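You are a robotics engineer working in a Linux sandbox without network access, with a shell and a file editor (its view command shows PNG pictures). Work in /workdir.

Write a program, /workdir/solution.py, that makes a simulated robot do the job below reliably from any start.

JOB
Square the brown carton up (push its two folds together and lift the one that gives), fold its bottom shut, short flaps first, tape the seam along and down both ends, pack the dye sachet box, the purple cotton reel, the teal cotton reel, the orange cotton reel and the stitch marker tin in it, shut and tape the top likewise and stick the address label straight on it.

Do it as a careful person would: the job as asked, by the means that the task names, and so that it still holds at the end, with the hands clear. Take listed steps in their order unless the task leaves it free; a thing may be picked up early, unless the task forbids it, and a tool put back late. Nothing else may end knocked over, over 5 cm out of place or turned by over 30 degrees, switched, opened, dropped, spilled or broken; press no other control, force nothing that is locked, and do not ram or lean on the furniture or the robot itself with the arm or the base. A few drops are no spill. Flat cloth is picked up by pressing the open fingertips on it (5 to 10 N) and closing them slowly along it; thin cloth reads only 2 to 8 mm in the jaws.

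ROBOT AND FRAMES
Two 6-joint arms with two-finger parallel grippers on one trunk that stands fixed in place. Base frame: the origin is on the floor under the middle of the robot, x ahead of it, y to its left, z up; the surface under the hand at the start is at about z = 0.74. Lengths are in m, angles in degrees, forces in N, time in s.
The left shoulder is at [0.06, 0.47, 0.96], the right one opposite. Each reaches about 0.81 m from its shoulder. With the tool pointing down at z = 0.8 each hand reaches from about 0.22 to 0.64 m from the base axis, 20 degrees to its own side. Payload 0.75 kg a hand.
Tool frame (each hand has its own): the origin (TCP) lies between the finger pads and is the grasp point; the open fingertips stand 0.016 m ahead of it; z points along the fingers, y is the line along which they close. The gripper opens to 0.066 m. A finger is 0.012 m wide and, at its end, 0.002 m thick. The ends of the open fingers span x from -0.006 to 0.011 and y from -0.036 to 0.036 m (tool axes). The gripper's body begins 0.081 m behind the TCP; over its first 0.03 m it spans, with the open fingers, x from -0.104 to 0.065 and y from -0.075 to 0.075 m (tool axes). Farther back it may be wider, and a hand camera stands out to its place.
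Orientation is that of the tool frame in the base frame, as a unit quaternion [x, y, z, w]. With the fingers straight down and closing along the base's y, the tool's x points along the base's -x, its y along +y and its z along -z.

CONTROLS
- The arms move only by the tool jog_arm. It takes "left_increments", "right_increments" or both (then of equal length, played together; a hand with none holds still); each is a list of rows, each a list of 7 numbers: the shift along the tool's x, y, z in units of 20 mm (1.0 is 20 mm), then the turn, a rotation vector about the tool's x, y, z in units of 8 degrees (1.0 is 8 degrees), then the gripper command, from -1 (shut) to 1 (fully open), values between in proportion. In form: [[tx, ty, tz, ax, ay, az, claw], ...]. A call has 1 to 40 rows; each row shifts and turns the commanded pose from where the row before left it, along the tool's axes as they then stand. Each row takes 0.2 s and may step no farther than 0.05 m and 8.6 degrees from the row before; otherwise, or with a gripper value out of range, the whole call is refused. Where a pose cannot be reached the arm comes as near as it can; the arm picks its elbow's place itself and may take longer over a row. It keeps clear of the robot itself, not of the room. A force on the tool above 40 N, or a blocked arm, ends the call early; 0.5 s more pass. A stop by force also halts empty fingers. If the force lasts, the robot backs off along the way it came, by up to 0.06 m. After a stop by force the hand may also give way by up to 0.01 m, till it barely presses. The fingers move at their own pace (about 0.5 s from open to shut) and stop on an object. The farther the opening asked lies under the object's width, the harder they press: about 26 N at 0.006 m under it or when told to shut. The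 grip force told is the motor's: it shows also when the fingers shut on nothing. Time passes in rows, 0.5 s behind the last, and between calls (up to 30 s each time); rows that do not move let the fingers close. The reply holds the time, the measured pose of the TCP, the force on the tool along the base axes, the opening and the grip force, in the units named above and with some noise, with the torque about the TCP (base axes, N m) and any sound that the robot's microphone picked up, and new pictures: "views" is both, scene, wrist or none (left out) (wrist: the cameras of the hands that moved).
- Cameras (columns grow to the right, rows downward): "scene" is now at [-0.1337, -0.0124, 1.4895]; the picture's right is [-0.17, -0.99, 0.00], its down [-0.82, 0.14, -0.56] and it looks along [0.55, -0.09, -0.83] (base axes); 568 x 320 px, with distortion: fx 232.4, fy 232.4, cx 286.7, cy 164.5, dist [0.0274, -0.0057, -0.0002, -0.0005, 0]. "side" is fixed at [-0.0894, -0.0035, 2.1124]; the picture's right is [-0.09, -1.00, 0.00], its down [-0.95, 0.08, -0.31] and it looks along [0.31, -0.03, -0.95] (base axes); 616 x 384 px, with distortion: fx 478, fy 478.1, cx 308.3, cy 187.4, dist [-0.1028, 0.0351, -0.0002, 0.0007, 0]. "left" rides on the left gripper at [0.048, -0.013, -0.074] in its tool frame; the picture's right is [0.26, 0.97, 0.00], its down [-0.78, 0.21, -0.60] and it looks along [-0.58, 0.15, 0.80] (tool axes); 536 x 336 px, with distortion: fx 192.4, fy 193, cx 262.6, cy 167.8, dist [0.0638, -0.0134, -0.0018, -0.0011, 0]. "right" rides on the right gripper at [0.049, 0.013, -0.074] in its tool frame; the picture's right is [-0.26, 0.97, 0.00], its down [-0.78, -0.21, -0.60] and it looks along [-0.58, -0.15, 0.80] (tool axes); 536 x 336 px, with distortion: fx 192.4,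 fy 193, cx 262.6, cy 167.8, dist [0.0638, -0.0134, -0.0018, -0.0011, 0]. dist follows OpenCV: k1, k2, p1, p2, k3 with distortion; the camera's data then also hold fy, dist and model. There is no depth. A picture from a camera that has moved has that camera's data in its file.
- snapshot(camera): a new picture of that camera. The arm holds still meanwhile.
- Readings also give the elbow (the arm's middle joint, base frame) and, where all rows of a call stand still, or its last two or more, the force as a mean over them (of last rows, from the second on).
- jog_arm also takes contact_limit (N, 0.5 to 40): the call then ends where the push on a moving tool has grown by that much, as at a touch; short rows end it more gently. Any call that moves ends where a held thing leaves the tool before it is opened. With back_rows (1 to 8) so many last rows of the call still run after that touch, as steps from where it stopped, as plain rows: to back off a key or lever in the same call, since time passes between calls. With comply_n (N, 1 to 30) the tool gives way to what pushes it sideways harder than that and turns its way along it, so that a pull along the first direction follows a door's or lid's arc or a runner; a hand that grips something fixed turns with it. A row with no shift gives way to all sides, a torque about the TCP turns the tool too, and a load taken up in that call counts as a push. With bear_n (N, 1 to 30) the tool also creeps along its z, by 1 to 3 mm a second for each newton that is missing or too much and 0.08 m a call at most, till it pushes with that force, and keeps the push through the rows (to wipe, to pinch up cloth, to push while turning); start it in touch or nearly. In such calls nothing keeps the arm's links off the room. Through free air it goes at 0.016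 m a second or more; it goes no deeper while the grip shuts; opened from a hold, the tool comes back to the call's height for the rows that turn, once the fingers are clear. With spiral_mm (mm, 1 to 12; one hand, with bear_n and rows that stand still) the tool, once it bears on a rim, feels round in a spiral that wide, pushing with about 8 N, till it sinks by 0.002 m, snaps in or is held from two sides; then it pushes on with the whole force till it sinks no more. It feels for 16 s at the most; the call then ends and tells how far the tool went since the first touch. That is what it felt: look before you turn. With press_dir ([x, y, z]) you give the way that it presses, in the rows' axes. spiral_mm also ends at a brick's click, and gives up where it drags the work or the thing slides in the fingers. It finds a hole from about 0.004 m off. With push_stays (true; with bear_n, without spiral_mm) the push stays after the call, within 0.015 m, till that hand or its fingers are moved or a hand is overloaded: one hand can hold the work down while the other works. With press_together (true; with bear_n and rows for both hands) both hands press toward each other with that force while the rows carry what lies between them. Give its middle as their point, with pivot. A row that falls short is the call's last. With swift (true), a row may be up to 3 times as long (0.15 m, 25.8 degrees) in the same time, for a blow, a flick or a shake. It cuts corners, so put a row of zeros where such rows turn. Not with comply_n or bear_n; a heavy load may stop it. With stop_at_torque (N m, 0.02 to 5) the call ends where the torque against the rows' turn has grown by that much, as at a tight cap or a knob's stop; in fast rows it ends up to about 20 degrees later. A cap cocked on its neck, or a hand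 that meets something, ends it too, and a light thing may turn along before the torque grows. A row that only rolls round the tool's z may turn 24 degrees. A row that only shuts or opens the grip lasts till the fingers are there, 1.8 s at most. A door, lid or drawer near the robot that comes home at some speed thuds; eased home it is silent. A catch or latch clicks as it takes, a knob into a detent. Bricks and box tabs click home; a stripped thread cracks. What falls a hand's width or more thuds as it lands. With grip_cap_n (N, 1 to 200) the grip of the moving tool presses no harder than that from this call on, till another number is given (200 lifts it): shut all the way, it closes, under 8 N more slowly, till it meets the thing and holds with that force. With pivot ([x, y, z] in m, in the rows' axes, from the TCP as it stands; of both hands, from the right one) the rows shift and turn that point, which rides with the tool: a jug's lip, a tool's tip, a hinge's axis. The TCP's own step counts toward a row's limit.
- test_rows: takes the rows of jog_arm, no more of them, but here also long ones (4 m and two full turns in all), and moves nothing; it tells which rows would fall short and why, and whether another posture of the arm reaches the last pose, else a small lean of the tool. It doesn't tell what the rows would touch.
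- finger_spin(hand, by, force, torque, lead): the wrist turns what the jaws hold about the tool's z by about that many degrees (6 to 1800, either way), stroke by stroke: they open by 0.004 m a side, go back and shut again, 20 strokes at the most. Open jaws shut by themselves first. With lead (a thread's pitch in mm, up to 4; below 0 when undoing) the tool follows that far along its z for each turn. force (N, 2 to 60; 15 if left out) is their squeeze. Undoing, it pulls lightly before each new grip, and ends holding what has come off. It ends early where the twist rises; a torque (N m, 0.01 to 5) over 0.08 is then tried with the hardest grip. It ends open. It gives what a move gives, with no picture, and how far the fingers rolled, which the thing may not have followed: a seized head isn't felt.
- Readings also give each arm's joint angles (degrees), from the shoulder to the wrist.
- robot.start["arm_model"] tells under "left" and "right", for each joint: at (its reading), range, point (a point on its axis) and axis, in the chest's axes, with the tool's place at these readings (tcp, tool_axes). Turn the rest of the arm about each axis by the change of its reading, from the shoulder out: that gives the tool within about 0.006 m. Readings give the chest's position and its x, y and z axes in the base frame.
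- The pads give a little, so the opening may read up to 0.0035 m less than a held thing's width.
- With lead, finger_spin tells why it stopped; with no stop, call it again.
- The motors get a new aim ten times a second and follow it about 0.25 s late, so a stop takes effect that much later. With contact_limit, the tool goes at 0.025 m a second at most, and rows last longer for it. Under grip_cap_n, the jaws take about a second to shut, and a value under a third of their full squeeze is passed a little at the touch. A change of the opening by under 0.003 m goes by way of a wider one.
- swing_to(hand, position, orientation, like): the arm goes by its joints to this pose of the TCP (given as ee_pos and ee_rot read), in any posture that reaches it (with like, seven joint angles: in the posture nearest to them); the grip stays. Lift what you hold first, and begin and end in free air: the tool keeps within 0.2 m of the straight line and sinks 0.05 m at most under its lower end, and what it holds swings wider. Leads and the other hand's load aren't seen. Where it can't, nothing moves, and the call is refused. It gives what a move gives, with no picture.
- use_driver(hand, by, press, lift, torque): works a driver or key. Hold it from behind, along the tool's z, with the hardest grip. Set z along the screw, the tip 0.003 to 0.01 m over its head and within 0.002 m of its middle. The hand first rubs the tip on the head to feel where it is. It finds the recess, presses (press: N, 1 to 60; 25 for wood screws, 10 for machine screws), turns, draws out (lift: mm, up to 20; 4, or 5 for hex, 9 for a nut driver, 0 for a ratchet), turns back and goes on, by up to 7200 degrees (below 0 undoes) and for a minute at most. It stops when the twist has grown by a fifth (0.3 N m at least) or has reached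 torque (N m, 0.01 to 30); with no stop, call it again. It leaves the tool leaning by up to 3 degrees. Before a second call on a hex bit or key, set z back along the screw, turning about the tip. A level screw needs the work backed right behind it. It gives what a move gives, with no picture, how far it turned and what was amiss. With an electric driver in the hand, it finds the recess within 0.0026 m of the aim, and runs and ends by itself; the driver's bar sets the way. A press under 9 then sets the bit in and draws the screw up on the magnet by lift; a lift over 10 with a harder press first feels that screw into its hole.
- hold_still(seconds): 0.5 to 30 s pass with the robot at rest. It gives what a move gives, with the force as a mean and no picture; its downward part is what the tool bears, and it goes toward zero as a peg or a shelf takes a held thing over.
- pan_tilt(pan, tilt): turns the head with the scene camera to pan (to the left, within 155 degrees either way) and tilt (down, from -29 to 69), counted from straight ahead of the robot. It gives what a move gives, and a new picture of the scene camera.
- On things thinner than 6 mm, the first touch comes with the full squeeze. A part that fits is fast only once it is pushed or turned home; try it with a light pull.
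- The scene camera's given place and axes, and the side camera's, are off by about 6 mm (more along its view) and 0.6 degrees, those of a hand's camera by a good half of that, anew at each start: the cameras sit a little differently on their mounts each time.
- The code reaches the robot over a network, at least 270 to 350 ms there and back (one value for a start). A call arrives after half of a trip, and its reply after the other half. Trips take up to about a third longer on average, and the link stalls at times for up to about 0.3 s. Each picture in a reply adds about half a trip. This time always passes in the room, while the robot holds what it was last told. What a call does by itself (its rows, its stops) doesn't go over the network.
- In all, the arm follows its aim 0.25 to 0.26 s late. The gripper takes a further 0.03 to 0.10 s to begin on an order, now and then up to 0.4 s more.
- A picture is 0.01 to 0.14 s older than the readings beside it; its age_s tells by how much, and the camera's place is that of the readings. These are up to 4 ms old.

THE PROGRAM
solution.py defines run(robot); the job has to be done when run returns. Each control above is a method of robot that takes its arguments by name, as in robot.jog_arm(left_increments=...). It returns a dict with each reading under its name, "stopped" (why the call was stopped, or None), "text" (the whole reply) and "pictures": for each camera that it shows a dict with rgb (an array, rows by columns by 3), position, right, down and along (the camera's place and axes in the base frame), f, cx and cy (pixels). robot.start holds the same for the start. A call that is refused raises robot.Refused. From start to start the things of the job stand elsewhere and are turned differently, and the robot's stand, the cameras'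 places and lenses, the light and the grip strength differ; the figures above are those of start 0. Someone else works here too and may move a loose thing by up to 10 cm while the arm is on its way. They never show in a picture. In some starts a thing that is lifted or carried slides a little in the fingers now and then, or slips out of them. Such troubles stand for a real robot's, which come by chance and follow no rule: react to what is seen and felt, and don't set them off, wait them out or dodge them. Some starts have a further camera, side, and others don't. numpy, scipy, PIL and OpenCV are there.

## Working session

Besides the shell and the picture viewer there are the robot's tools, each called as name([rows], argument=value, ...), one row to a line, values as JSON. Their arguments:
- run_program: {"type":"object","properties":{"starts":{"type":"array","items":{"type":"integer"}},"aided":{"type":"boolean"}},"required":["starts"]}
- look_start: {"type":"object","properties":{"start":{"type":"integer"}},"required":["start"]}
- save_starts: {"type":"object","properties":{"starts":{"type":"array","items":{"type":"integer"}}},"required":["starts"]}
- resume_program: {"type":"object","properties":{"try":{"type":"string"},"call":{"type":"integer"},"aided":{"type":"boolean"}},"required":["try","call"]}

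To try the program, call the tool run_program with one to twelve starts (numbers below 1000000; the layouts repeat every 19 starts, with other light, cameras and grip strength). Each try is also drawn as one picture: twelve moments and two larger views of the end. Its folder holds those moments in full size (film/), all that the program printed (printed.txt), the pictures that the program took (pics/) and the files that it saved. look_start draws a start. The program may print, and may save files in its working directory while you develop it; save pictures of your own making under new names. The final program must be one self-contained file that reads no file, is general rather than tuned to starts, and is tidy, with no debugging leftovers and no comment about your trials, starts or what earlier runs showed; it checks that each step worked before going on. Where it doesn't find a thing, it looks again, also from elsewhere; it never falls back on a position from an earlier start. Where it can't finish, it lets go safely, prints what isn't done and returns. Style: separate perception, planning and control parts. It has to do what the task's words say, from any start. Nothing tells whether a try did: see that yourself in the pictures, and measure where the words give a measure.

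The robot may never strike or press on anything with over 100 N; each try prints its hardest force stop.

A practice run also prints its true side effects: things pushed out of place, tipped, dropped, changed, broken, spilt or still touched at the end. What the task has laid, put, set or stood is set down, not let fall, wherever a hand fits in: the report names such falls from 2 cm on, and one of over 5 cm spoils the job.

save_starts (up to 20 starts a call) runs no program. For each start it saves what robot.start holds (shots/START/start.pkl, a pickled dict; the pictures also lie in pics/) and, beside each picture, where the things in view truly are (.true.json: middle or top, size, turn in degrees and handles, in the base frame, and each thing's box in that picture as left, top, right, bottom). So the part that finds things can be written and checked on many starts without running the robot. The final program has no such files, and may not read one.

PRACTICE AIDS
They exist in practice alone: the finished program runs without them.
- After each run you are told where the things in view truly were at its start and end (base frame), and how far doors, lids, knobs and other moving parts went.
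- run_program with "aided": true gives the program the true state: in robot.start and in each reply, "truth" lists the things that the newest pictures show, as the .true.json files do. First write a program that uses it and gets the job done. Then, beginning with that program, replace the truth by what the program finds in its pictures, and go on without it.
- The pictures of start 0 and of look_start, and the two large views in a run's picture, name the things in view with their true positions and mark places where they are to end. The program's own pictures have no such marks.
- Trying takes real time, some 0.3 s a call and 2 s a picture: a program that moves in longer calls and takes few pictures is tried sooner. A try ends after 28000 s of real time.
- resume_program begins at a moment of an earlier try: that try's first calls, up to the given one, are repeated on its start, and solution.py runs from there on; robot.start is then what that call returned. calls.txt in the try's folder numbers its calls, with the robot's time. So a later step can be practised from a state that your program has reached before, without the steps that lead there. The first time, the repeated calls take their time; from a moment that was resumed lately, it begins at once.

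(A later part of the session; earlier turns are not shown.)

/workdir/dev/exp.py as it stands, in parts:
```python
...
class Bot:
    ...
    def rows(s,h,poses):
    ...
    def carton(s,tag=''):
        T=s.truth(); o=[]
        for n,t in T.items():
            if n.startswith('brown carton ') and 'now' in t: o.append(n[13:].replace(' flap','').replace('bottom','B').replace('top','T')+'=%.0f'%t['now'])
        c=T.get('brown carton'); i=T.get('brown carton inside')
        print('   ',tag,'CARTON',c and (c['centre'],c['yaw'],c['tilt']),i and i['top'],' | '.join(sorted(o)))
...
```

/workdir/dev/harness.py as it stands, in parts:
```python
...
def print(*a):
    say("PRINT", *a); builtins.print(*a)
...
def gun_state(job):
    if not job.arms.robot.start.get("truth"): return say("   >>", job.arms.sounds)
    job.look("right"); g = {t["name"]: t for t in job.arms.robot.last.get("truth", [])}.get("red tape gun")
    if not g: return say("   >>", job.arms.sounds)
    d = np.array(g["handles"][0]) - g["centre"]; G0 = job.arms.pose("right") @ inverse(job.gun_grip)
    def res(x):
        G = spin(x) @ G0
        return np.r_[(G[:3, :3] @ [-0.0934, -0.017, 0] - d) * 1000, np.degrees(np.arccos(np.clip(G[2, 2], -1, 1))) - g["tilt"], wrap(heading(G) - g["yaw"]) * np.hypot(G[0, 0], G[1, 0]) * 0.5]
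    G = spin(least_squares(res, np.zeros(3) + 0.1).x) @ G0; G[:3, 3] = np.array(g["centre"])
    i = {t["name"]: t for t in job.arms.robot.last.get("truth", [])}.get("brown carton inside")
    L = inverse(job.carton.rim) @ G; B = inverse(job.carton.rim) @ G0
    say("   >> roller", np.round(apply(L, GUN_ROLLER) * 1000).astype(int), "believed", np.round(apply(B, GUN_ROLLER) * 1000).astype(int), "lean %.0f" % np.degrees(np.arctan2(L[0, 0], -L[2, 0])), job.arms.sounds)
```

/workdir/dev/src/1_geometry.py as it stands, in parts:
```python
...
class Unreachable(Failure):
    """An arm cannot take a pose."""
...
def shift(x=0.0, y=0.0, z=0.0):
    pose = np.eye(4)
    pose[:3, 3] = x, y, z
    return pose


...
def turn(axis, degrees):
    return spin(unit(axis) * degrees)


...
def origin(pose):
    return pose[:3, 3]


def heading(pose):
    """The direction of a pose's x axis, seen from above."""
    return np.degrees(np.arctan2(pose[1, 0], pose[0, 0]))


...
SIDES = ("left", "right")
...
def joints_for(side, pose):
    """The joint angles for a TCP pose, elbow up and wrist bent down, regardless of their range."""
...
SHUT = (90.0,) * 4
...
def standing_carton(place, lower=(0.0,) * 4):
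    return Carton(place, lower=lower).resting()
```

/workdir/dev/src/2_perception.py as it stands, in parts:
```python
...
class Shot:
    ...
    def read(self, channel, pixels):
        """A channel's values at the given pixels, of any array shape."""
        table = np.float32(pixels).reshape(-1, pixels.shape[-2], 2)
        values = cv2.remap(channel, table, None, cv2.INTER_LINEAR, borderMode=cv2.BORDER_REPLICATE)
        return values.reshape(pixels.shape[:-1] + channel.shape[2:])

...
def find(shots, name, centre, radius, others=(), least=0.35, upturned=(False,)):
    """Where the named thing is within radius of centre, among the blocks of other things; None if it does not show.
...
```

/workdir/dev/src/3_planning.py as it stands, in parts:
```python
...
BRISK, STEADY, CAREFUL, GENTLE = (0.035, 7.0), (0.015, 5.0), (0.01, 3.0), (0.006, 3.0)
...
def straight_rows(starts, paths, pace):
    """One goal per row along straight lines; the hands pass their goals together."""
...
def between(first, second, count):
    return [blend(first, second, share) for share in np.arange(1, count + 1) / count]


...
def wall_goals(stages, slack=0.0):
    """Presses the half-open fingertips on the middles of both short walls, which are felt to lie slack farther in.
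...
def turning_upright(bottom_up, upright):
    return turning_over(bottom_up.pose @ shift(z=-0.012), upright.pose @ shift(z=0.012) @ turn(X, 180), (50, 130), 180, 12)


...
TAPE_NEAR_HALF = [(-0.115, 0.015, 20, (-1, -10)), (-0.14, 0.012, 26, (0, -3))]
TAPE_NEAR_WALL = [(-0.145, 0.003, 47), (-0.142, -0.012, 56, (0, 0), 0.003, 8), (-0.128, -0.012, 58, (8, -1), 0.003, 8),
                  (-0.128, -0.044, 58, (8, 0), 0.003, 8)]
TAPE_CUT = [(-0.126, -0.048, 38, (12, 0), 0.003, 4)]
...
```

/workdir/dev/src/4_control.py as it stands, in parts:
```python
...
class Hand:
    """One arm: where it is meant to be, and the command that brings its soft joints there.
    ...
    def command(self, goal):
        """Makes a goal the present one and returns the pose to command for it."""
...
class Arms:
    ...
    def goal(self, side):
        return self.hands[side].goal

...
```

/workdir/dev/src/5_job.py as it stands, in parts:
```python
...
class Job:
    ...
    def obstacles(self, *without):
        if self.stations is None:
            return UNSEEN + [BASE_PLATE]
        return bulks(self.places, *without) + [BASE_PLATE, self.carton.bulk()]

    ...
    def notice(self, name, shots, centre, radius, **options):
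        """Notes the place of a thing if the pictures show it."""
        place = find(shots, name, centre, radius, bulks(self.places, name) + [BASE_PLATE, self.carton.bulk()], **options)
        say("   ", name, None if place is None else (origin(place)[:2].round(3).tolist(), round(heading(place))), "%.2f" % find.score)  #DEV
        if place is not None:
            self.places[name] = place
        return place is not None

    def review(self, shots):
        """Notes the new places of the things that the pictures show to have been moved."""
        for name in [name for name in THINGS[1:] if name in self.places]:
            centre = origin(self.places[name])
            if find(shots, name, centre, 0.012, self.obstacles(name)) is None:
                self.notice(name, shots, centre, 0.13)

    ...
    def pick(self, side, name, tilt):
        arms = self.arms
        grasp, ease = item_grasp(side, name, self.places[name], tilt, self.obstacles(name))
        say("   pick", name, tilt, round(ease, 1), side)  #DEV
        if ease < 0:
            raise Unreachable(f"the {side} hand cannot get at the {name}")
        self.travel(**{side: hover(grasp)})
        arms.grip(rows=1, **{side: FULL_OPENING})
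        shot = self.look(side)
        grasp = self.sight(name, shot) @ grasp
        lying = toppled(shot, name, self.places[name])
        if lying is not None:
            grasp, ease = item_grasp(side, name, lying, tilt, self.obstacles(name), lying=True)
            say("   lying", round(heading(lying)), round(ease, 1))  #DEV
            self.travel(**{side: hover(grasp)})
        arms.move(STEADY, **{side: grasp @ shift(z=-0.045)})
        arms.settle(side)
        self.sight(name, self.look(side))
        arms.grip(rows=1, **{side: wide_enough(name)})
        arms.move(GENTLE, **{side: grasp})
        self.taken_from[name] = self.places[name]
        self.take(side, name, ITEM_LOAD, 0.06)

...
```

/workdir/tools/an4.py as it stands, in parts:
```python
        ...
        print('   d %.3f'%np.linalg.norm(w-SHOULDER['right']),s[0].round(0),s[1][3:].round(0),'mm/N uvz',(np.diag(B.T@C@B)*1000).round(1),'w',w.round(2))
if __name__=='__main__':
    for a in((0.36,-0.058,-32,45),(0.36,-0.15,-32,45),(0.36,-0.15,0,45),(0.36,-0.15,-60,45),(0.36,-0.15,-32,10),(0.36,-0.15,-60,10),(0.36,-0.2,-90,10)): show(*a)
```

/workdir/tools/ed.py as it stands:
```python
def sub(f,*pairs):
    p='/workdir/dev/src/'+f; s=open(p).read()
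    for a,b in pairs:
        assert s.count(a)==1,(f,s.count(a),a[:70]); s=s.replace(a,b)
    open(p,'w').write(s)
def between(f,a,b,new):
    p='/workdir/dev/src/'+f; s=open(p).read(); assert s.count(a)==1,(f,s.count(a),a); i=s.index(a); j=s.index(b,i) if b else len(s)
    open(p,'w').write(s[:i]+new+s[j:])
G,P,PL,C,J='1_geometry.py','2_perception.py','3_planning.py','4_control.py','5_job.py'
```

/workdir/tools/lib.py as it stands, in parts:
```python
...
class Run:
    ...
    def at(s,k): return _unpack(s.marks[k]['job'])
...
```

View /workdir/view/a.png

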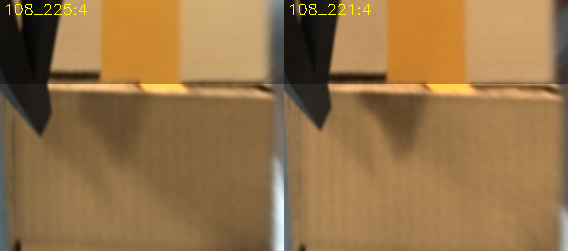

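```bash
cd /workdir; for s in 209 210 211 213 214 216 219 220 221 222 224 225; do grep -h "roller\|  tape \[" runs/108_start$s/log.txt | awk -v s=$s '/lean (2[2-9]) \[.rip/{p=$0} /lean (4[5-9]|5[0-9])/{print s, p; print "     ", $0}' | sed 's/>> roller//; s/believed/b/; s/  */ /g; s/.rip./r/g' | paste - - ; done; grep -n "def gun_state" -A14 dev/harness.py
```

```text
209 [-132 0 7] b [-142 -2 9] lean 25 [r, r, r]	 [-125 8 -62] b [-119 7 -44] lean 51 [r]
209 [-134 -3 10] b [-142 -2 7] lean 26 [r, r, r]	 [-124 4 -58] b [-116 5 -45] lean 52 [r, 'snap', r]
210 [-145 -2 5] b [-145 -3 9] lean 27 [r, r, r]	 [-135 -2 -61] b [-118 5 -40] lean 53 [r]
210 [-146 0 3] b [-146 -2 9] lean 26 [r, r, r, r]	 [-131 -5 -58] b [-120 2 -42] lean 54 [r, 'snap', r]
211 [-136 -3 3] b [-142 -1 10] lean 25 [r, r, r]	 [-125 -8 -66] b [-114 6 -41] lean 50 [r]
211 [-138 -1 7] b [-144 -2 9] lean 25 [r, r, r]	 [-123 -4 -60] b [-112 5 -40] lean 51 []
211 [-135 -5 7] b [-143 -3 9] lean 26 [r, r, r]	 [-120 -8 -61] b [-110 5 -40] lean 51 [r, 'snap', r]
213 [-139 -10 11] b [-142 -3 8] lean 25 [r, r, r]	 [-130 -2 -50] b [-119 4 -40] lean 53 [r]
213 [-142 -12 13] b [-145 -4 11] lean 25 [r, r, r]	 [-124 -6 -48] b [-118 1 -40] lean 54 [r, 'snap', r]
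214 [-151 -9 4] b [-145 -1 5] lean 26 [r, r, r]	 [-135 3 -55] b [-121 8 -45] lean 55 [r]
216 [-137 1 6] b [-141 0 9] lean 27 [r, r, r]	 [-128 9 -58] b [-121 7 -44] lean 54 [r]
216 [-140 1 6] b [-143 0 10] lean 26 [r, r, r, r]	 [-127 4 -57] b [-119 6 -42] lean 53 [r, 'snap', r]
219 [-138 -1 6] b [-142 0 9] lean 26 [r, r, r]	 [-127 6 -60] b [-117 5 -40] lean 52 [r]
220 [-138 -6 5] b [-143 -1 9] lean 27 [r, r, r]	 [-130 5 -56] b [-123 7 -42] lean 54 [r]
220 [-139 -7 4] b [-142 -2 8] lean 26 [r, r, r]	 [-127 1 -55] b [-121 6 -43] lean 55 [r, 'snap', r]
221 [-148 -5 0] b [-145 -1 7] lean 25 [r, r, r, r]	 [-132 -2 -65] b [-113 9 -40] lean 51 []
221 [-150 -8 2] b [-145 -1 8] lean 25 [r, r, r]	 [-131 -7 -62] b [-111 9 -39] lean 52 []
221 [-151 -1 -4] b [-145 -2 8] lean 24 [r, r, r, r]	 [-129 11 -66] b [-117 8 -43] lean 52 [r]
221 [-146 4 3] b [-143 1 6] lean 26 [r, r, r, r]	 [-127 2 -50] b [-109 14 -31] lean 54 [r, 'snap', r]
222 [-142 -7 8] b [-144 -2 9] lean 26 [r, r, r]	 [-130 0 -54] b [-118 5 -40] lean 53 [r]
224 [-140 6 4] b [-145 1 8] lean 25 [r, r, r]	 [-126 11 -63] b [-117 7 -43] lean 51 [r]
225 [-147 -4 4] b [-144 -1 10] lean 26 [r, r, r]	 [-129 11 -59] b [-116 7 -39] lean 53 []
225 [-145 -2 -1] b [-144 -1 8] lean 26 [r, r, r, r]	 [-127 12 -62] b [-117 7 -40] lean 53 []
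225 [-149 0 -2] b [-146 -2 9] lean 25 [r, r, r, r]	 [-126 14 -63] b [-118 6 -39] lean 53 []
225 [-148 -7 4] b [-147 -2 8] lean 26 [r, r, r]	 [-124 5 -59] b [-113 6 -42] lean 55 []
225 [-148 -6 5] b [-148 -2 9] lean 26 [r, r, r]	 [-126 2 -59] b [-115 6 -39] lean 54 []
225 [-150 -6 6] b [-149 -3 9] lean 26 [r, r, r]	 [-127 6 -54] b [-115 6 -38] lean 55 []
82:def gun_state(job):
83-    if not job.arms.robot.start.get("truth"): return say("   >>", job.arms.sounds)
84-    job.look("right"); g = {t["name"]: t for t in job.arms.robot.last.get("truth", [])}.get("red tape gun")
85-    if not g: return say("   >>", job.arms.sounds)
86-    d = np.array(g["handles"][0]) - g["centre"]; G0 = job.arms.pose("right") @ inverse(job.gun_grip)
87-    def res(x):
88-        G = spin(x) @ G0
89-        return np.r_[(G[:3, :3] @ [-0.0934, -0.017, 0] - d) * 1000, np.degrees(np.arccos(np.clip(G[2, 2], -1, 1))) - g["tilt"], wrap(heading(G) - g["yaw"]) * np.hypot(G[0, 0], G[1, 0]) * 0.5]
90-    G = spin(least_squares(res, np.zeros(3) + 0.1).x) @ G0; G[:3, 3] = np.array(g["centre"])
91-    i = {t["name"]: t for t in job.arms.robot.last.get("truth", [])}.get("brown carton inside")
92-    L = inverse(job.carton.rim) @ G; B = inverse(job.carton.rim) @ G0
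93-    say("   >> roller", np.round(apply(L, GUN_ROLLER) * 1000).astype(int), "believed", np.round(apply(B, GUN_ROLLER) * 1000).astype(int), "lean %.0f" % np.degrees(np.arctan2(L[0, 0], -L[2, 0])), job.arms.sounds)
```

```bash
cd /workdir; cat dev/x_wall.py; ls runs | grep "^10[3-7]"; cat tools/mk.py | head -50; grep -n "^== \|roll:" runs/108_start225/log.txt | head -20 | cut -c1-120
```

```text
_roll = Job.roll
def _r(self, stages, pace=GENTLE):
    if stages is not TAPE_NEAR_WALL: return _roll(self, stages, pace)
    for st in stages[1:]:
        _roll(self, stages[:2] if st is stages[1] else [st], pace)
Job.roll = _r
103_start18
104_start18
105_start99
106_start115
107_start115
# mk.py [final] [stop=N] [watch=scene|both] [from=RUN:STEP] [extra=file] -> solution.py
import sys,glob,pickle,base64,py_compile
o=dict(a.split('=') if '=' in a else (a,1) for a in sys.argv[1:])
src=''.join(open(f).read() for f in sorted(glob.glob('/workdir/dev/src/[1-5]_*.py')))
if 'final' in o: src=''.join(l for l in src.splitlines(True) if '#DEV' not in l)
else:
    st=None
    if 'from' in o:
        r,k=o['from'].split(':'); run=glob.glob(f'/workdir/runs/{r}*')[0]; D=pickle.load(open(run+'/log.pkl','rb')); m=dict(k=99,n=D['log'][-1]['n'],name='end',job=D['job']) if k=='end' else D['marks'][int(k)]
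        st=base64.b64encode(pickle.dumps(m)).decode(); print('resume',run.split('/')[-1],'call',m['n'],'step',m['name'])
    src+=open('/workdir/dev/harness.py').read()+f"\nSTOP={o.get('stop',99)}\nTRIES={o.get('tries',6)}\nWATCH={o.get('watch')!r}\nSTATE={st!r}\n"
    if 'extra' in o: src+=open(o['extra']).read()
open('/workdir/solution.py','w').write(src); py_compile.compile('/workdir/solution.py',doraise=True)
1:== 0 look round (call 0)
12:== 1 square the carton and stand it on its top (call 43)
124:== 2 fold the bottom's short flaps (call 162)
136:== 3 fold the bottom's long flaps (call 175)
146:== 4 tape the bottom (call 187)
162:205 t461 roll:2535 jog_ | r [ 0.479 -0.208  1.081] e[2 2 5] r0.4 o0.0217
165:209 t466 roll:2535 jog_ | r [ 0.462 -0.191  1.117] e[-8 12 -1] r2.1 F[  5  -2 -10] T0.79 o0.0231
168:211 t475 roll:2535 jog_ | r [ 0.328 -0.072  1.139] e[2 0 3] r0.9 F[ 0 -6  3] T0.27 o0.0217
173:216 t496 roll:2535 jog_ | r [0.192 0.049 1.124] e[-1  1 -1] r1.0 F[  1 -14 -12] T0.55 o0.0217
176:218 t504 roll:2535 jog_ | r [0.133 0.088 1.011] e[13 -1  3] r1.5 F[-4  3  0] T0.75 o0.0234
178:220 t507 roll:2535 jog_ | r [0.188 0.059 1.058] e[16 -4  9] r3.3 F[-7 21  0] T0.67 o0.0252
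181:222 t512 roll:2535 jog_ | r [0.164 0.072 1.149] e[0 1 0] r0.2 o0.0248
229:271 t622 roll:2535 jog_ | r [ 0.476 -0.21   1.078] e[-1  0  2] r0.3 o0.0217
232:275 t627 roll:2535 jog_ | r [ 0.462 -0.192  1.114] e[-7 12 -1] r1.7 F[  5  -2 -10] T0.89 o0.0231
235:277 t636 roll:2535 jog_ | r [ 0.328 -0.073  1.137] e[3 0 3] r1.8 F[-1 -7  2] T0.46 o0.0224
240:282 t657 roll:2535 jog_ | r [0.193 0.047 1.119] e[ 0  1 -3] r1.1 F[  1 -15 -11] T0.57 o0.0217
243:284 t665 roll:2535 jog_ | r [0.134 0.087 1.008] e[12 -1  2] r1.4 F[-4  3  0] T0.89 o0.0234
245:286 t668 roll:2535 jog_ | r [0.186 0.058 1.054] e[13 -3  8] r3.6 F[-7 20  1] T0.66 o0.0248
248:288 t672 roll:2535 jog_ | r [0.165 0.069 1.148] e[0 0 1] r0.5 o0.0248
296:337 t782 roll:2535 jog_ | r [ 0.476 -0.21   1.078] e[-2  1  2] r0.2 o0.0217
```

```bash
cd /workdir; cat > /tmp/e.py <<'E'
exec(open('/workdir/tools/ed.py').read())
sub(PL,("""TAPE_NEAR_WALL = [(-0.145, 0.003, 47), (-0.142, -0.012, 56, (0, 0), 0.003, 8), (-0.128, -0.012, 58, (8, -1), 0.003, 8),
                  (-0.128, -0.044, 58, (8, 0), 0.003, 8)]""","""TAPE_NEAR_WALL = [(-0.145, 0.006, 47), (-0.142, 0.002, 56, (0, 0), 0.003, 8), (-0.128, 0.002, 58, (9, -1), 0.003, 8),
                  (-0.128, -0.04, 58, (9, 0), 0.003, 8)]"""))
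sub(J,("""            if find(shots, name, centre, 0.012, self.obstacles(name)) is None:
                self.notice(name, shots, centre, 0.13)""","""            if find(shots, name, centre, 0.012, self.obstacles(name)) is None:
                self.notice(name, shots, centre, 0.13, least=0.62)"""),
("""        if ease < 0:
            raise Unreachable(f"the {side} hand cannot get at the {name}")""","""        if ease < 0:
            del self.places[name]
            raise Unreachable(f"the {side} hand cannot get at the {name}")"""))
E
python3 /tmp/e.py; python3 tools/mk.py from=108_start225:4 stop=4 tries=1 extra=dev/x_wall.py
```

```text
resume 108_start225 call 187 step tape the bottom
```

resume_program(try="108_start225", call=187, aided=true)

```text
start 225: the program ran to its end; ended at 412 s after 0 calls; force stops 0; side effects: none; picture: runs/109_start225/film.png
truly, at the start (base frame, m): brown carton middle [0.343, -0.254, 0.742], turned -86.0 degrees; dye sachet box middle [0.274, 0.121, 0.755], turned -52.0 degrees; brown carton inside top [0.299, -0.257, 0.818], turned -86.0 degrees; purple cotton reel middle [0.356, -0.051, 0.761], turned 141.0 degrees; teal cotton reel middle [0.42, 0.211, 0.761], turned 5.0 degrees; orange cotton reel middle [0.364, 0.099, 0.761], turned 16.0 degrees; stitch marker tin middle [0.263, -0.082, 0.753], turned 171.0 degrees; address label middle [0.525, -0.014, 0.815], turned -74.0 degrees; leaflet middle [0.61, -0.329, 0.873], turned -86.0 degrees; brown carton left wall middle [0.341, -0.219, 0.748], turned to 2.0 degrees (shut 90.0, open 0.0); brown carton left top flap middle [0.426, -0.213, 0.748], turned to 0.0 degrees (shut 90.0, open 0.0); brown carton front top flap middle [0.432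, -0.248, 0.742], turned to 0.0 degrees (shut 90.0, open 0.0); brown carton back wall middle [0.353, -0.404, 0.751], turned to 178.0 degrees (shut 90.0, open 0.0); brown carton back top flap middle [0.442, -0.398, 0.751], turned to 0.0 degrees (shut 90.0, open 0.0); brown carton left bottom flap middle [0.256, -0.225, 0.748], turned to 0.0 degrees (shut 90.0, open 0.0); brown carton front bottom flap middle [0.255, -0.26, 0.742], turned to 0.0 degrees (shut 90.0, open 0.0)
truly, at the end (base frame, m): brown carton middle [0.279, -0.15, 0.866], turned -42.0 degrees; dye sachet box middle [0.479, 0.167, 0.755], turned 46.0 degrees; brown carton inside top [0.33, -0.093, 0.911], turned -42.0 degrees; purple cotton reel middle [0.57, 0.135, 0.761], turned 170.0 degrees; teal cotton reel middle [0.42, 0.211, 0.761], turned 5.0 degrees; orange cotton reel middle [0.569, 0.222, 0.761], turned 31.0 degrees; stitch marker tin middle [0.329, 0.194, 0.753], turned -99.0 degrees; address label middle [0.525, -0.014, 0.815], turned -74.0 degrees; brown carton front bottom flap middle [0.297, -0.129, 0.944], turned to 45.8 degrees (shut 90.0, open 0.0); brown carton left bottom flap middle [0.276, -0.046, 0.904], turned to 103.7 degrees (shut 90.0, open 0.0); brown carton back bottom flap middle [0.368, -0.061, 0.943], turned to 46.7 degrees (shut 90.0, open 0.0); brown carton left wall middle [0.25, -0.02, 0.866], turned to 87.5 degrees (shut 90.0, open 0.0); brown carton right bottom flap middle [0.389, -0.144, 0.904], turned to 103.8 degrees (shut 90.0, open 0.0); brown carton back wall middle [0.387, -0.04, 0.866], turned to 92.5 degrees (shut 90.0, open 0.0); brown carton right wall middle [0.416, -0.17, 0.866], turned to 87.5 degrees (shut 90.0, open 0.0); brown carton left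 top flap middle [0.25, -0.02, 0.782], turned to 0.0 degrees (shut 90.0, open 0.0)
truly, parts that move: brown carton left wall turns from 90 (shut) to 0 (open) degrees: 2 at the start, 2 to 135 on the way, 87.5 at the end; brown carton left top flap turns from 90 (shut) to 0 (open) degrees: 0 at the start, 0 to 0 on the way, 0 at the end; brown carton front top flap turns from 90 (shut) to 0 (open) degrees: 0 at the start, -1.5 to 3.5 on the way, 0.5 at the end; brown carton back wall turns from 90 (shut) to 0 (open) degrees: 178 at the start, 45 to 178 on the way, 92.5 at the end; brown carton back top flap turns from 90 (shut) to 0 (open) degrees: 0 at the start, -0.2 to 4.2 on the way, 1.8 at the end; brown carton left bottom flap turns from 90 (shut) to 0 (open) degrees: 0 at the start, 0 to 172 on the way, 103.7 at the end; brown carton front bottom flap turns from 90 (shut) to 0 (open) degrees: 0 at the start, -0.8 to 90.7 on the way, 45.8 at the end; brown carton back bottom flap turns from 90 (shut) to 0 (open) degrees: 0 at the start, 0 to 90.7 on the way, 46.7 at the end
```

```bash
cd /workdir; python3 tools/mk.py from=108_start225:4 stop=5 tries=1 extra=dev/x_wall.py
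```

```text
resume 108_start225 call 187 step tape the bottom
```

resume_program(try="108_start225", call=187, aided=true)

```text
start 225: the program ran to its end; ended at 552 s after 58 calls; force stops 0; side effects: none; picture: runs/110_start225/film.png
truly, at the start (base frame, m): brown carton middle [0.343, -0.254, 0.742], turned -86.0 degrees; dye sachet box middle [0.274, 0.121, 0.755], turned -52.0 degrees; brown carton inside top [0.299, -0.257, 0.818], turned -86.0 degrees; purple cotton reel middle [0.356, -0.051, 0.761], turned 141.0 degrees; teal cotton reel middle [0.42, 0.211, 0.761], turned 5.0 degrees; orange cotton reel middle [0.364, 0.099, 0.761], turned 16.0 degrees; stitch marker tin middle [0.263, -0.082, 0.753], turned 171.0 degrees; address label middle [0.525, -0.014, 0.815], turned -74.0 degrees; leaflet middle [0.61, -0.329, 0.873], turned -86.0 degrees; brown carton left wall middle [0.341, -0.219, 0.748], turned to 2.0 degrees (shut 90.0, open 0.0); brown carton left top flap middle [0.426, -0.213, 0.748], turned to 0.0 degrees (shut 90.0, open 0.0); brown carton front top flap middle [0.432, -0.248, 0.742], turned to 0.0 degrees (shut 90.0, open 0.0); brown carton back wall middle [0.353, -0.404, 0.751], turned to 178.0 degrees (shut 90.0, open 0.0); brown carton back top flap middle [0.442, -0.398, 0.751], turned to 0.0 degrees (shut 90.0, open 0.0); brown carton left bottom flap middle [0.256, -0.225, 0.748], turned to 0.0 degrees (shut 90.0, open 0.0); brown carton front bottom flap middle [0.255, -0.26, 0.742], turned to 0.0 degrees (shut 90.0, open 0.0)
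truly, at the end (base frame, m): brown carton middle [0.278, -0.15, 0.866], turned -42.0 degrees; dye sachet box middle [0.479, 0.167, 0.755], turned 46.0 degrees; brown carton inside top [0.33, -0.094, 0.911], turned -42.0 degrees; purple cotton reel middle [0.57, 0.135, 0.761], turned 170.0 degrees; teal cotton reel middle [0.42, 0.211, 0.761], turned 5.0 degrees; orange cotton reel middle [0.569, 0.222, 0.761], turned 31.0 degrees; stitch marker tin middle [0.329, 0.194, 0.753], turned -99.0 degrees; address label middle [0.525, -0.014, 0.815], turned -74.0 degrees; brown carton right wall middle [0.415, -0.171, 0.866], turned to 87.5 degrees (shut 90.0, open 0.0); brown carton right bottom flap middle [0.388, -0.145, 0.904], turned to 103.8 degrees (shut 90.0, open 0.0); brown carton left wall middle [0.249, -0.02, 0.866], turned to 87.5 degrees (shut 90.0, open 0.0); brown carton left bottom flap middle [0.276, -0.046, 0.904], turned to 103.7 degrees (shut 90.0, open 0.0); brown carton front bottom flap middle [0.304, -0.122, 0.917], turned to 90.6 degrees (shut 90.0, open 0.0); brown carton back bottom flap middle [0.36, -0.069, 0.917], turned to 90.7 degrees (shut 90.0, open 0.0); brown carton right top flap middle [0.415, -0.171, 0.782], turned to -0.0 degrees (shut 90.0, open 0.0); brown carton left top flap middle [0.249, -0.02, 0.782], turned to 0.0 degrees (shut 90.0, open 0.0)
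truly, parts that move: brown carton left wall turns from 90 (shut) to 0 (open) degrees: 2 at the start, 2 to 87.5 on the way, 87.5 at the end; brown carton left top flap turns from 90 (shut) to 0 (open) degrees: 0 at the start, 0 to 0 on the way, 0 at the end; brown carton front top flap turns from 90 (shut) to 0 (open) degrees: 0 at the start, 0 to 1 on the way, 1 at the end; brown carton back wall turns from 90 (shut) to 0 (open) degrees: 178 at the start, 92.5 to 178 on the way, 92.5 at the end; brown carton back top flap turns from 90 (shut) to 0 (open) degrees: 0 at the start, 0 to 1.2 on the way, 1.1 at the end; brown carton left bottom flap turns from 90 (shut) to 0 (open) degrees: 0 at the start, 0 to 103.7 on the way, 103.7 at the end; brown carton front bottom flap turns from 90 (shut) to 0 (open) degrees: 0 at the start, 0 to 90.7 on the way, 90.6 at the end; brown carton back bottom flap turns from 90 (shut) to 0 (open) degrees: 46.7 at the start, 46.7 to 90.7 on the way, 90.7 at the end
```

```bash
cd /workdir; grep -h "roller\|  tape \[\|roll:\|_r:\|EXC" runs/110*/log.txt | cut -c1-130 | tail -18
```

```text
   >> roller [146   4 -41] believed [144   2 -31] lean -1 []
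209 t463 roll:2536 jog_ | r [ 0.462 -0.191  1.116] e[-7 13 -1] r2.0 F[ 4 -3 -9] T0.77 o0.0231
   >> roller [129   7  -8] believed [107   4   1] lean 2 ['rip']
211 t472 roll:2536 jog_ | r [ 0.328 -0.072  1.139] e[3 0 3] r1.1 F[-1 -7  2] T0.45 o0.0217
   >> roller [ 7  0 14] believed [ 6  3 19] lean 18 ['rip', 'rip', 'rip', 'rip', 'rip']
216 t493 roll:2536 jog_ | r [0.192 0.048 1.123] e[-1  1 -1] r1.0 F[  0 -16 -10] T0.60 o0.0217
   >> roller [-146   -2    5] believed [-145   -1   10] lean 26 ['rip', 'rip', 'rip']
218 t498 roll:2536 jog_ | r [0.113 0.095 1.06 ] e[-1  0  2] r0.5 o0.0217
   >> roller [-145    2   -2] believed [-144    3    3] lean 56 []
220 t501 roll:2536 jog_ | r [0.134 0.086 1.054] e[14 -2  2] r1.3 F[-8 24 -2] T1.00 o0.0234
   >> roller [-129   10  -15] believed [-116    7    4] lean 53 ['rip']
222 t504 roll:2536 jog_ | r [0.136 0.087 1.014] e[15 -1  3] r1.5 F[-3  4  0] T1.07 o0.0238
   >> roller [-127    9  -57] believed [-114    8  -35] lean 53 ['rip']
224 t507 roll:2536 jog_ | r [0.187 0.058 1.057] e[15 -3  9] r3.0 F[-7 22  1] T0.70 o0.0255
   >> roller [-131    8  -55] believed [-104   12  -34] lean 33 ['snap']
226 t512 roll:2536 jog_ | r [0.166 0.068 1.151] e[1 0 4] r0.6 o0.0255
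   >> roller [-177   -4   31] believed [-146   -2   50] lean 26 []
   tape [1. 1. 1.]
```

```bash
cd /workdir; grep -n "JOINT_RANGE" dev/src/*.py | cut -c1-200; awk '/^def joints_for/,/^def hand_points/' dev/src/1_geometry.py | head -80; cat > /tmp/a.py <<'E'
exec(open('/workdir/tools/lib.py').read())
R=Run('108_start214')
for n in (250,251): print(R.log[n]['r']['left_joint angles'],R.log[n]['r']['right_joint angles'])
print(R.log[251]['r']['text'][:600])
d=pickle.load(open('/workdir/shots/0/start.pkl','rb'))
print([j['range'] for j in d['arm_model']['left']['joints']] if 'joints' in d['arm_model']['left'] else d['arm_model']['left'])
E
python3 /tmp/a.py; grep -h "out of reach, appr" runs/*/log.txt | sed 's/rows\? [0-9, -]*//g' | cut -c1-220 | sort | uniq -c | sort -rn | head -20
```

```text
dev/src/1_geometry.py:131:JOINT_RANGE = np.array([[-170, -100, 28, -170, 8, -171], [170, 66, 174, 170, 122, 171]], float)
dev/src/1_geometry.py:182:    return min(np.min(joints - JOINT_RANGE[0]), np.min(JOINT_RANGE[1] - joints))
dev/src/3_planning.py:102:    low, high = np.min([JOINT_RANGE[0] + (0, 0, 12, 0, 0, 0), first, last], axis=0), np.max([JOINT_RANGE[1], first, last], axis=0)
def joints_for(side, pose):
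    """The joint angles for a TCP pose, elbow up and wrist bent down, regardless of their range."""
    sense = -OUTWARD[side]
    wrist = origin(pose) - WRIST_TO_TCP * pose[:3, 2] - SHOULDER[side]
    span = min(length(wrist), UPPER_ARM + FOREARM - 1e-6)
    at_shoulder = np.arccos(np.clip((UPPER_ARM**2 + span**2 - FOREARM**2) / (2 * UPPER_ARM * span), -1, 1))
    at_elbow = np.arccos((UPPER_ARM**2 + FOREARM**2 - span**2) / (2 * UPPER_ARM * FOREARM))
    bearing = np.degrees(np.arctan2(wrist[1], wrist[0]))
    lift = np.degrees(np.arctan2(length(wrist[:2]), wrist[2]) - at_shoulder) - ELBOW_KINK
    elbow = 180 - np.degrees(at_elbow) + ELBOW_KINK
    rest = (spin(Z * bearing) @ spin(Y * (lift + elbow - 90))).T[:3, :3] @ pose[:3, :3] @ FLANGE_TO_TOOL[:3, :3].T
    roll, bend, last = np.degrees([np.arctan2(rest[1, 0], -rest[2, 0]), np.arccos(np.clip(rest[0, 0], -1, 1)),
                                   np.arctan2(rest[0, 1], rest[0, 2])])
    return np.array([sense * bearing, lift, elbow, sense * roll, bend, sense * last])


def within_reach(side, pose):
    """A pose, drawn a little towards the shoulder if it would stretch the arm out."""
    wrist = origin(pose) - WRIST_TO_TCP * pose[:3, 2] - SHOULDER[side]
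    return shift(*-np.clip(length(wrist) - LONGEST_SPAN, 0, 0.03) * unit(wrist)) @ pose


def joint_margin(joints):
    """Degrees left to the nearest end of a joint's range; negative beyond it."""
    return min(np.min(joints - JOINT_RANGE[0]), np.min(JOINT_RANGE[1] - joints))


@cache
def hand_points(opening=FULL_OPENING):
[80.5, 20.2, 0.0, 114.5, -91.1, 25.7, 107.3] [19.4, 39.6, 0.0, 77.2, 47.5, 92.8, -129.7]
[66.1, 0.6, 0.0, 121.2, -18.4, 9.5, 12.7] [20.1, 19.1, 0.0, 94.0, 54.0, 82.1, -115.5]
time_s: 595.1
left_ee_pos: [0.2592, 0.0457, 0.9707]
left_ee_rot: [0.523, 0.744, -0.19, 0.371]
left_wrist_force: [-2.2, -1.3, -3.7]
left_wrist_torque: [0.08, -0.1, -0.27]
left_opening: 0.0355
left_grasp_force: 1.0
left_joint angles: [66.1, 0.6, 0.0, 121.2, -18.4, 9.5, 12.7]
left_elbow: [0.085, 0.413, 1.259]
left hand out of reach, approached as far as the arm can: row 11 (row 11: the arm can't take that pose from this posture; short by 0.007 m and 2.0 degrees)
right_ee_pos: [0.3902, -0.1786, 0.9885]
right_ee_rot: [0.772, -0.446, -0.382, -0.244]
right_wrist_force: [17.2, -5.6, -2.3]
right_wrist_
{'at': [51.62, 14.83, 0.0, 78.77, -0.01, 87.28, 51.37], 'range': [[-175.0, 175.0], [-104.0, 70.0], [0.0, 0.0], [2.0, 178.0], [-175.0, 175.0], [-105.0, 126.0], [-175.0, 175.0]], 'point': [[0.06, 0.47, -0.0481], [0.06, 0.47, 0.0], [0.06, 0.47, 0.0], [0.1434, 0.3647, 0.2748], [0.2673, 0.2082, 0.2622], [0.3293, 0.13, 0.2559], [0.3283, 0.1312, 0.1512]], 'axis': [[0.0, 0.0, -1.0], [0.7839, 0.6209, 0.0], [0.0, 0.0, 0.0], [0.7839, 0.6209, 0.0], [-0.6196, 0.7824, 0.0628], [0.7839, 0.6209, 0.0002], [0.0093, -0.0122, 0.9999]], 'slides': [False, False, False, False, False, False, False], 'tcp': [0.3275, 0.1324, 0.0562], 'tool_axes': [[-1.0, 0.0036, 0.0086], [0.0037, 0.9999, 0.0121], [-0.0086, 0.0122,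 -0.9999]]}
      4     TEXT right hand out of reach, approached as far as the arm can: (: the arm would meet the robot's body; short by 0.012 m and 0.0 degrees)
      3     TEXT right hand out of reach, approached as far as the arm can: (: the arm would meet the robot's body; short by 0.018 m and 5.0 degrees)
      3     TEXT right hand out of reach, approached as far as the arm can: (: the arm would meet the robot's body; short by 0.004 m and 0.0 degrees)
      1   TEXT right hand out of reach, approached as far as the arm can: (: the arm is stretched; short by 0.017 m and 3.0 degrees)
      1   TEXT right hand out of reach, approached as far as the arm can: (: joint 6 at its end (1 is at the shoulder); short by 0.004 m and 1.0 degrees)
      1   TEXT right hand out of reach, approached as far as the arm can: (: joint 5 at its end (1 is at the shoulder); short by 0.013 m and 2.0 degrees)
      1   TEXT right hand out of reach, approached as far as the arm can: (: joint 5 at its end (1 is at the shoulder); short by 0.012 m and 2.0 degrees)
      1     TEXT right hand out of reach, approached as far as the arm can: (: the arm would meet the robot's body; short by 0.012 m and 3.0 degrees)
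      1     TEXT right hand out of reach, approached as far as the arm can: (: the arm would meet the robot's body; short by 0.011 m and 0.0 degrees)
      1     TEXT right hand out of reach, approached as far as the arm can: (: the arm would meet the robot's body; short by 0.01 m and 3.0 degrees)
      1     TEXT right hand out of reach, approached as far as the arm can: (: the arm would meet the robot's body; short by 0.008 m and 0.0 degrees)
      1     TEXT right hand out of reach, approached as far as the arm can: (: the arm would meet the robot's body; short by 0.007 m and 0.0 degrees)
      1     TEXT right hand out of reach, approached as far as the arm can: (: the arm would meet the robot's body; short by 0.006 m and 0.0 degrees)
      1     TEXT right hand out of reach, approached as far as the arm can: (: the arm would meet the robot's body; short by 0.005 m and 0.0 degrees)
      1     TEXT right hand out of reach, approached as far as the arm can: (: the arm would meet the robot's body; short by 0.003 m and 0.0 degrees)
      1     TEXT left hand out of reach, approached as far as the arm can: (: the arm can't take that pose from this posture; short by 0.007 m and 2.0 degrees)
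```

```bash
cd /workdir; cat > /tmp/a.py <<'E'
exec(open('/workdir/tools/lib.py').read())
def path(c,pack):
    up=replace(standing_carton(pack,SHUT),skew=180-c.skew); st=turning_upright(c,up)
    G=wall_goals(st[1][-1:]+st[2]+st[3]); rows=straight_rows({s:G[s][0] for s in SIDES},{s:G[s][1:] for s in SIDES},STEADY)
    out={}
    for s in SIDES:
        h=Hand(s); h.joints=joints_for(s,G[s][0].pose); out[s]=np.array([joints_for(s,h.command(g)) for g in rows[s]])
    return out
if __name__=='__main__':
  for s in (209,210,211,213,214,216,219,220,221,222,224):
    R=Run(f'108_start{s}'); J=R.at(5); o=path(J.carton,J.stations.pack)
    print(s,origin(J.carton.pose)[:2].round(3),round(heading(J.carton.pose)),origin(J.stations.pack)[:2],round(heading(J.stations.pack)),*(f"{k[0]} bend {v[:,4].min():.0f} step {np.abs(np.diff(v,axis=0)).max():.0f} marg {min(map(joint_margin,v)):.0f}" for k,v in o.items()))
    if s==214: print(o['left'][::3].round())
E
python3 /tmp/a.py
```

```text
209 [ 0.346 -0.092] -38 [ 0.3  -0.01] -90 l bend 9 step 45 marg 1 r bend 38 step 8 marg 15
210 [ 0.335 -0.106] -42 [0.31 0.  ] -90 l bend 8 step 30 marg 0 r bend 38 step 8 marg 20
211 [ 0.343 -0.104] -38 [ 0.3  -0.01] -90 l bend 9 step 32 marg 1 r bend 38 step 8 marg 15
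213 [ 0.359 -0.092] -37 [ 0.3  -0.01] -90 l bend 9 step 44 marg 1 r bend 38 step 8 marg 11
214 [ 0.334 -0.095] -45 [ 0.3  -0.01] -90 l bend 8 step 41 marg 0 r bend 38 step 8 marg 22
[[  77.   16.  112.  -82.   26.  105.]
 [  77.   11.  110.  -69.   28.   89.]
 [  74.    6.  112.  -60.   24.   75.]
 [  65.   -0.  119.  -26.    9.   29.]
 [  54.   -3.  121.   52.   17.  -62.]
 [  43.   -0.  117.   61.   35.  -84.]
 [  36.    3.  116.   69.   47. -100.]
 [  33.    6.  122.   91.   53. -123.]
 [  31.   12.  126.  107.   65. -141.]
 [  31.   18.  127.  114.   75. -144.]
 [  31.   18.  127.  114.   75. -129.]
 [  31.   18.  127.  114.   75. -114.]
 [  31.   18.  127.  114.   75.  -99.]
 [  31.   18.  127.  114.   75.  -84.]
 [  31.   18.  127.  114.   75.  -69.]
 [  31.   18.  127.  114.   75.  -54.]
 [  31.   18.  127.  114.   75.  -39.]
 [  31.   18.  127.  114.   75.  -24.]
 [  31.   18.  127.  114.   75.  -12.]
 [  31.   18.  127.  114.   75.    1.]
 [  31.   18.  127.  114.   75.   16.]
 [  31.   18.  127.  114.   75.   31.]
 [  33.   12.  129.  108.   61.   36.]
 [  37.   10.  129.   99.   48.   44.]
 [  42.   10.  127.   86.   36.   58.]
 [  42.   18.  129.   97.   37.   44.]]
216 [ 0.36  -0.091] -36 [ 0.3  -0.01] -90 l bend 9 step 45 marg 1 r bend 38 step 8 marg 9
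219 [ 0.361 -0.09 ] -37 [ 0.3  -0.01] -90 l bend 9 step 44 marg 1 r bend 38 step 8 marg 10
220 [ 0.341 -0.091] -45 [ 0.29 -0.01] -90 l bend 8 step 41 marg 0 r bend 37 step 8 marg 22
221 [ 0.337 -0.103] -45 [ 0.3  -0.01] -90 l bend 8 step 40 marg 0 r bend 38 step 8 marg 22
222 [ 0.338 -0.1  ] -40 [0.31 0.  ] -90 l bend 8 step 30 marg 0 r bend 38 step 8 marg 17
224 [ 0.362 -0.097] -35 [0.32 0.  ] -90 l bend 9 step 33 marg 1 r bend 39 step 9 marg 7
```

```bash
cd /workdir; cat > /tmp/b.py <<'E'
exec(open('/tmp/a.py').read().split("if __name__")[0])
Js=[Run(f'108_start{s}').at(5) for s in (209,210,213,214,220,224)]
def make(z,share,x):
  def turning_over(start, goal, tilts, roll, force):
    unrolled = shift(*np.array([0.34, goal[1, 3], 0.98]) - origin(goal)) @ goal @ turn(X, roll)
    approach = [(shift(z=0.05) @ start, tilts[0], 0, 0.02), (start, tilts[0], 0, 0.013)]
    squeeze = [(start, tilts[0], 0), (start, tilts[0], force), (shift(z=0.02) @ start, tilts[0], force)]
    lifted = shift(z=0.1) @ start
    turned = shift(x,share*(start[1,3]-goal[1,3]),z)@unrolled
    carry = [(frame, tilts[0], force) for frame in [lifted] + between(shift(z=z)@lifted, turned, 6)]
    carry += [(unrolled @ turn(X, -angle), 90, force) for angle in np.linspace(0, roll, 7)]
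    lower = [(shift(z=height) @ goal, tilts[1], force) for height in (0.07, 0.015)]
    return approach, squeeze, carry, lower, []
  return turning_over
for z,share,x in [(0,0,0),(0,1,0),(0.03,1,0),(0,1.4,0),(0.02,1.4,0),(0.04,1.4,0),(0.05,0,0),(0.02,1.4,-0.03)]:
    turning_over=make(z,share,x); O=[path(J.carton,J.stations.pack) for J in Js]
    print(z,share,x,*(f"{k[0]} bend {min(o[k][:,4].min() for o in O):.0f} step {max(np.abs(np.diff(o[k],axis=0)).max() for o in O):.0f} marg {min(min(map(joint_margin,o[k])) for o in O):.0f}" for k in SIDES))
E
python3 /tmp/b.py
```

```text
0 0 0 l bend 8 step 45 marg 0 r bend 37 step 9 marg 7
0 1 0 l bend 10 step 35 marg 2 r bend 37 step 14 marg 7
0.03 1 0 l bend 15 step 25 marg 7 r bend 37 step 9 marg 7
0 1.4 0 l bend 10 step 31 marg 2 r bend 37 step 14 marg 7
0.02 1.4 0 l bend 14 step 25 marg 6 r bend 37 step 9 marg 7
0.04 1.4 0 l bend 18 step 21 marg 10 r bend 37 step 9 marg 7
0.05 0 0 l bend 18 step 25 marg 10 r bend 37 step 9 marg 7
0.02 1.4 -0.03 l bend 14 step 24 marg 6 r bend 37 step 10 marg 7
```

```bash
cd /workdir; grep -n "stations\|^== 1[2-4]\|Trying\|   @\|^   carton\|gun fit\|tape \[" runs/108_start221/log.txt | cut -c1-190 | tail -32; grep -n "LONGEST_SPAN" dev/src/1_geometry.py
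```

```text
258:PRINT Trying again: the tape does not run along the seam and down both ends.
259:   @ tape:2543
262:   carton [ 0.3362 -0.098   0.8665] -45.4 87.5 [90. 90. 90. 90.]
270:   tape [0.43 1.   1.  ]
288:      gun fit [-0.0027  0.0003 -0.0028  0.041  -1.7568  0.0802] [54, 43] 0.6701030927835051
315:   carton [ 0.3373 -0.1028  0.8665] -44.8 87.2 [90. 90. 90. 90.]
323:   tape [1. 1. 1.]
336:   carton [ 0.3061 -0.008   0.792 ] -91.2 91.7 [1. 0. 1. 2.]
349:   carton [ 0.3081 -0.0076  0.792 ] -91.4 92.7 [-40.   1. -35.   1.]
439:   carton [ 0.3059 -0.0109  0.792 ] -91.8 92.7 [-40.   1. -33.   2.]
441:== 12 fold the top's short flaps (call 495)
454:   carton [ 0.3481 -0.0647  0.792 ] -42.8 92.5 [-40.  98. -34.  98.]
455:== 13 fold the top's long flaps (call 511)
464:   carton [ 0.3496 -0.064   0.792 ] -43.1 92.3 [46. 98. 48. 98.]
465:== 14 tape the top (call 523)
483:      gun fit [ -0.0004   0.0005   0.0093   0.0698 -13.961    0.0437] [36, 30] 0.7424242424242424
495:PRINT Trying again: the right arm cannot reach [0.14 0.1  0.93].
496:   @ tape:2541 lay_tape:2564 roll:2535
506:   carton [ 0.3308 -0.0514  0.792 ] -44.4 93.4 [90. 90. 90. 90.]
514:   tape [0.   0.09 1.  ]
532:      gun fit [  0.0003   0.0004   0.0072   0.0282 -10.3539   0.0289] [29, 22] 0.8823529411764706
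544:PRINT Trying again: the right arm cannot reach [0.13 0.11 0.93].
545:   @ tape:2541 lay_tape:2564 roll:2535
556:   carton [ 0.3091 -0.01    0.792 ] -32.7 92.8 [90. 90. 90. 90.]
564:   tape [0.  0.8 1. ]
581:      gun fit [-0.0038 -0.0003 -0.0067  0.0558  4.6676  0.0299] [41, 30] 0.8028169014084507
603:PRINT Trying again: stopped in row 13 (right hand): the force on the tool passed its limit at 40 N (the readings are from after the stop).
604:   @ tape:2541 lay_tape:2566 roll:2535
614:   carton [ 0.3622 -0.0478  0.792 ] -34.0 92.5 [90. 90. 90. 90.]
622:   tape [1. 1. 1.]
639:   carton [ 0.3601 -0.1106  0.792 ] -37.6 92.3 [90. 90. 90. 90.]
676:   carton [ 0.3599 -0.1097  0.792 ] -37.4 93.7 [90. 90. 90. 90.]
129:LONGEST_SPAN = 0.596
177:    return shift(*-np.clip(length(wrist) - LONGEST_SPAN, 0, 0.03) * unit(wrist)) @ pose
```

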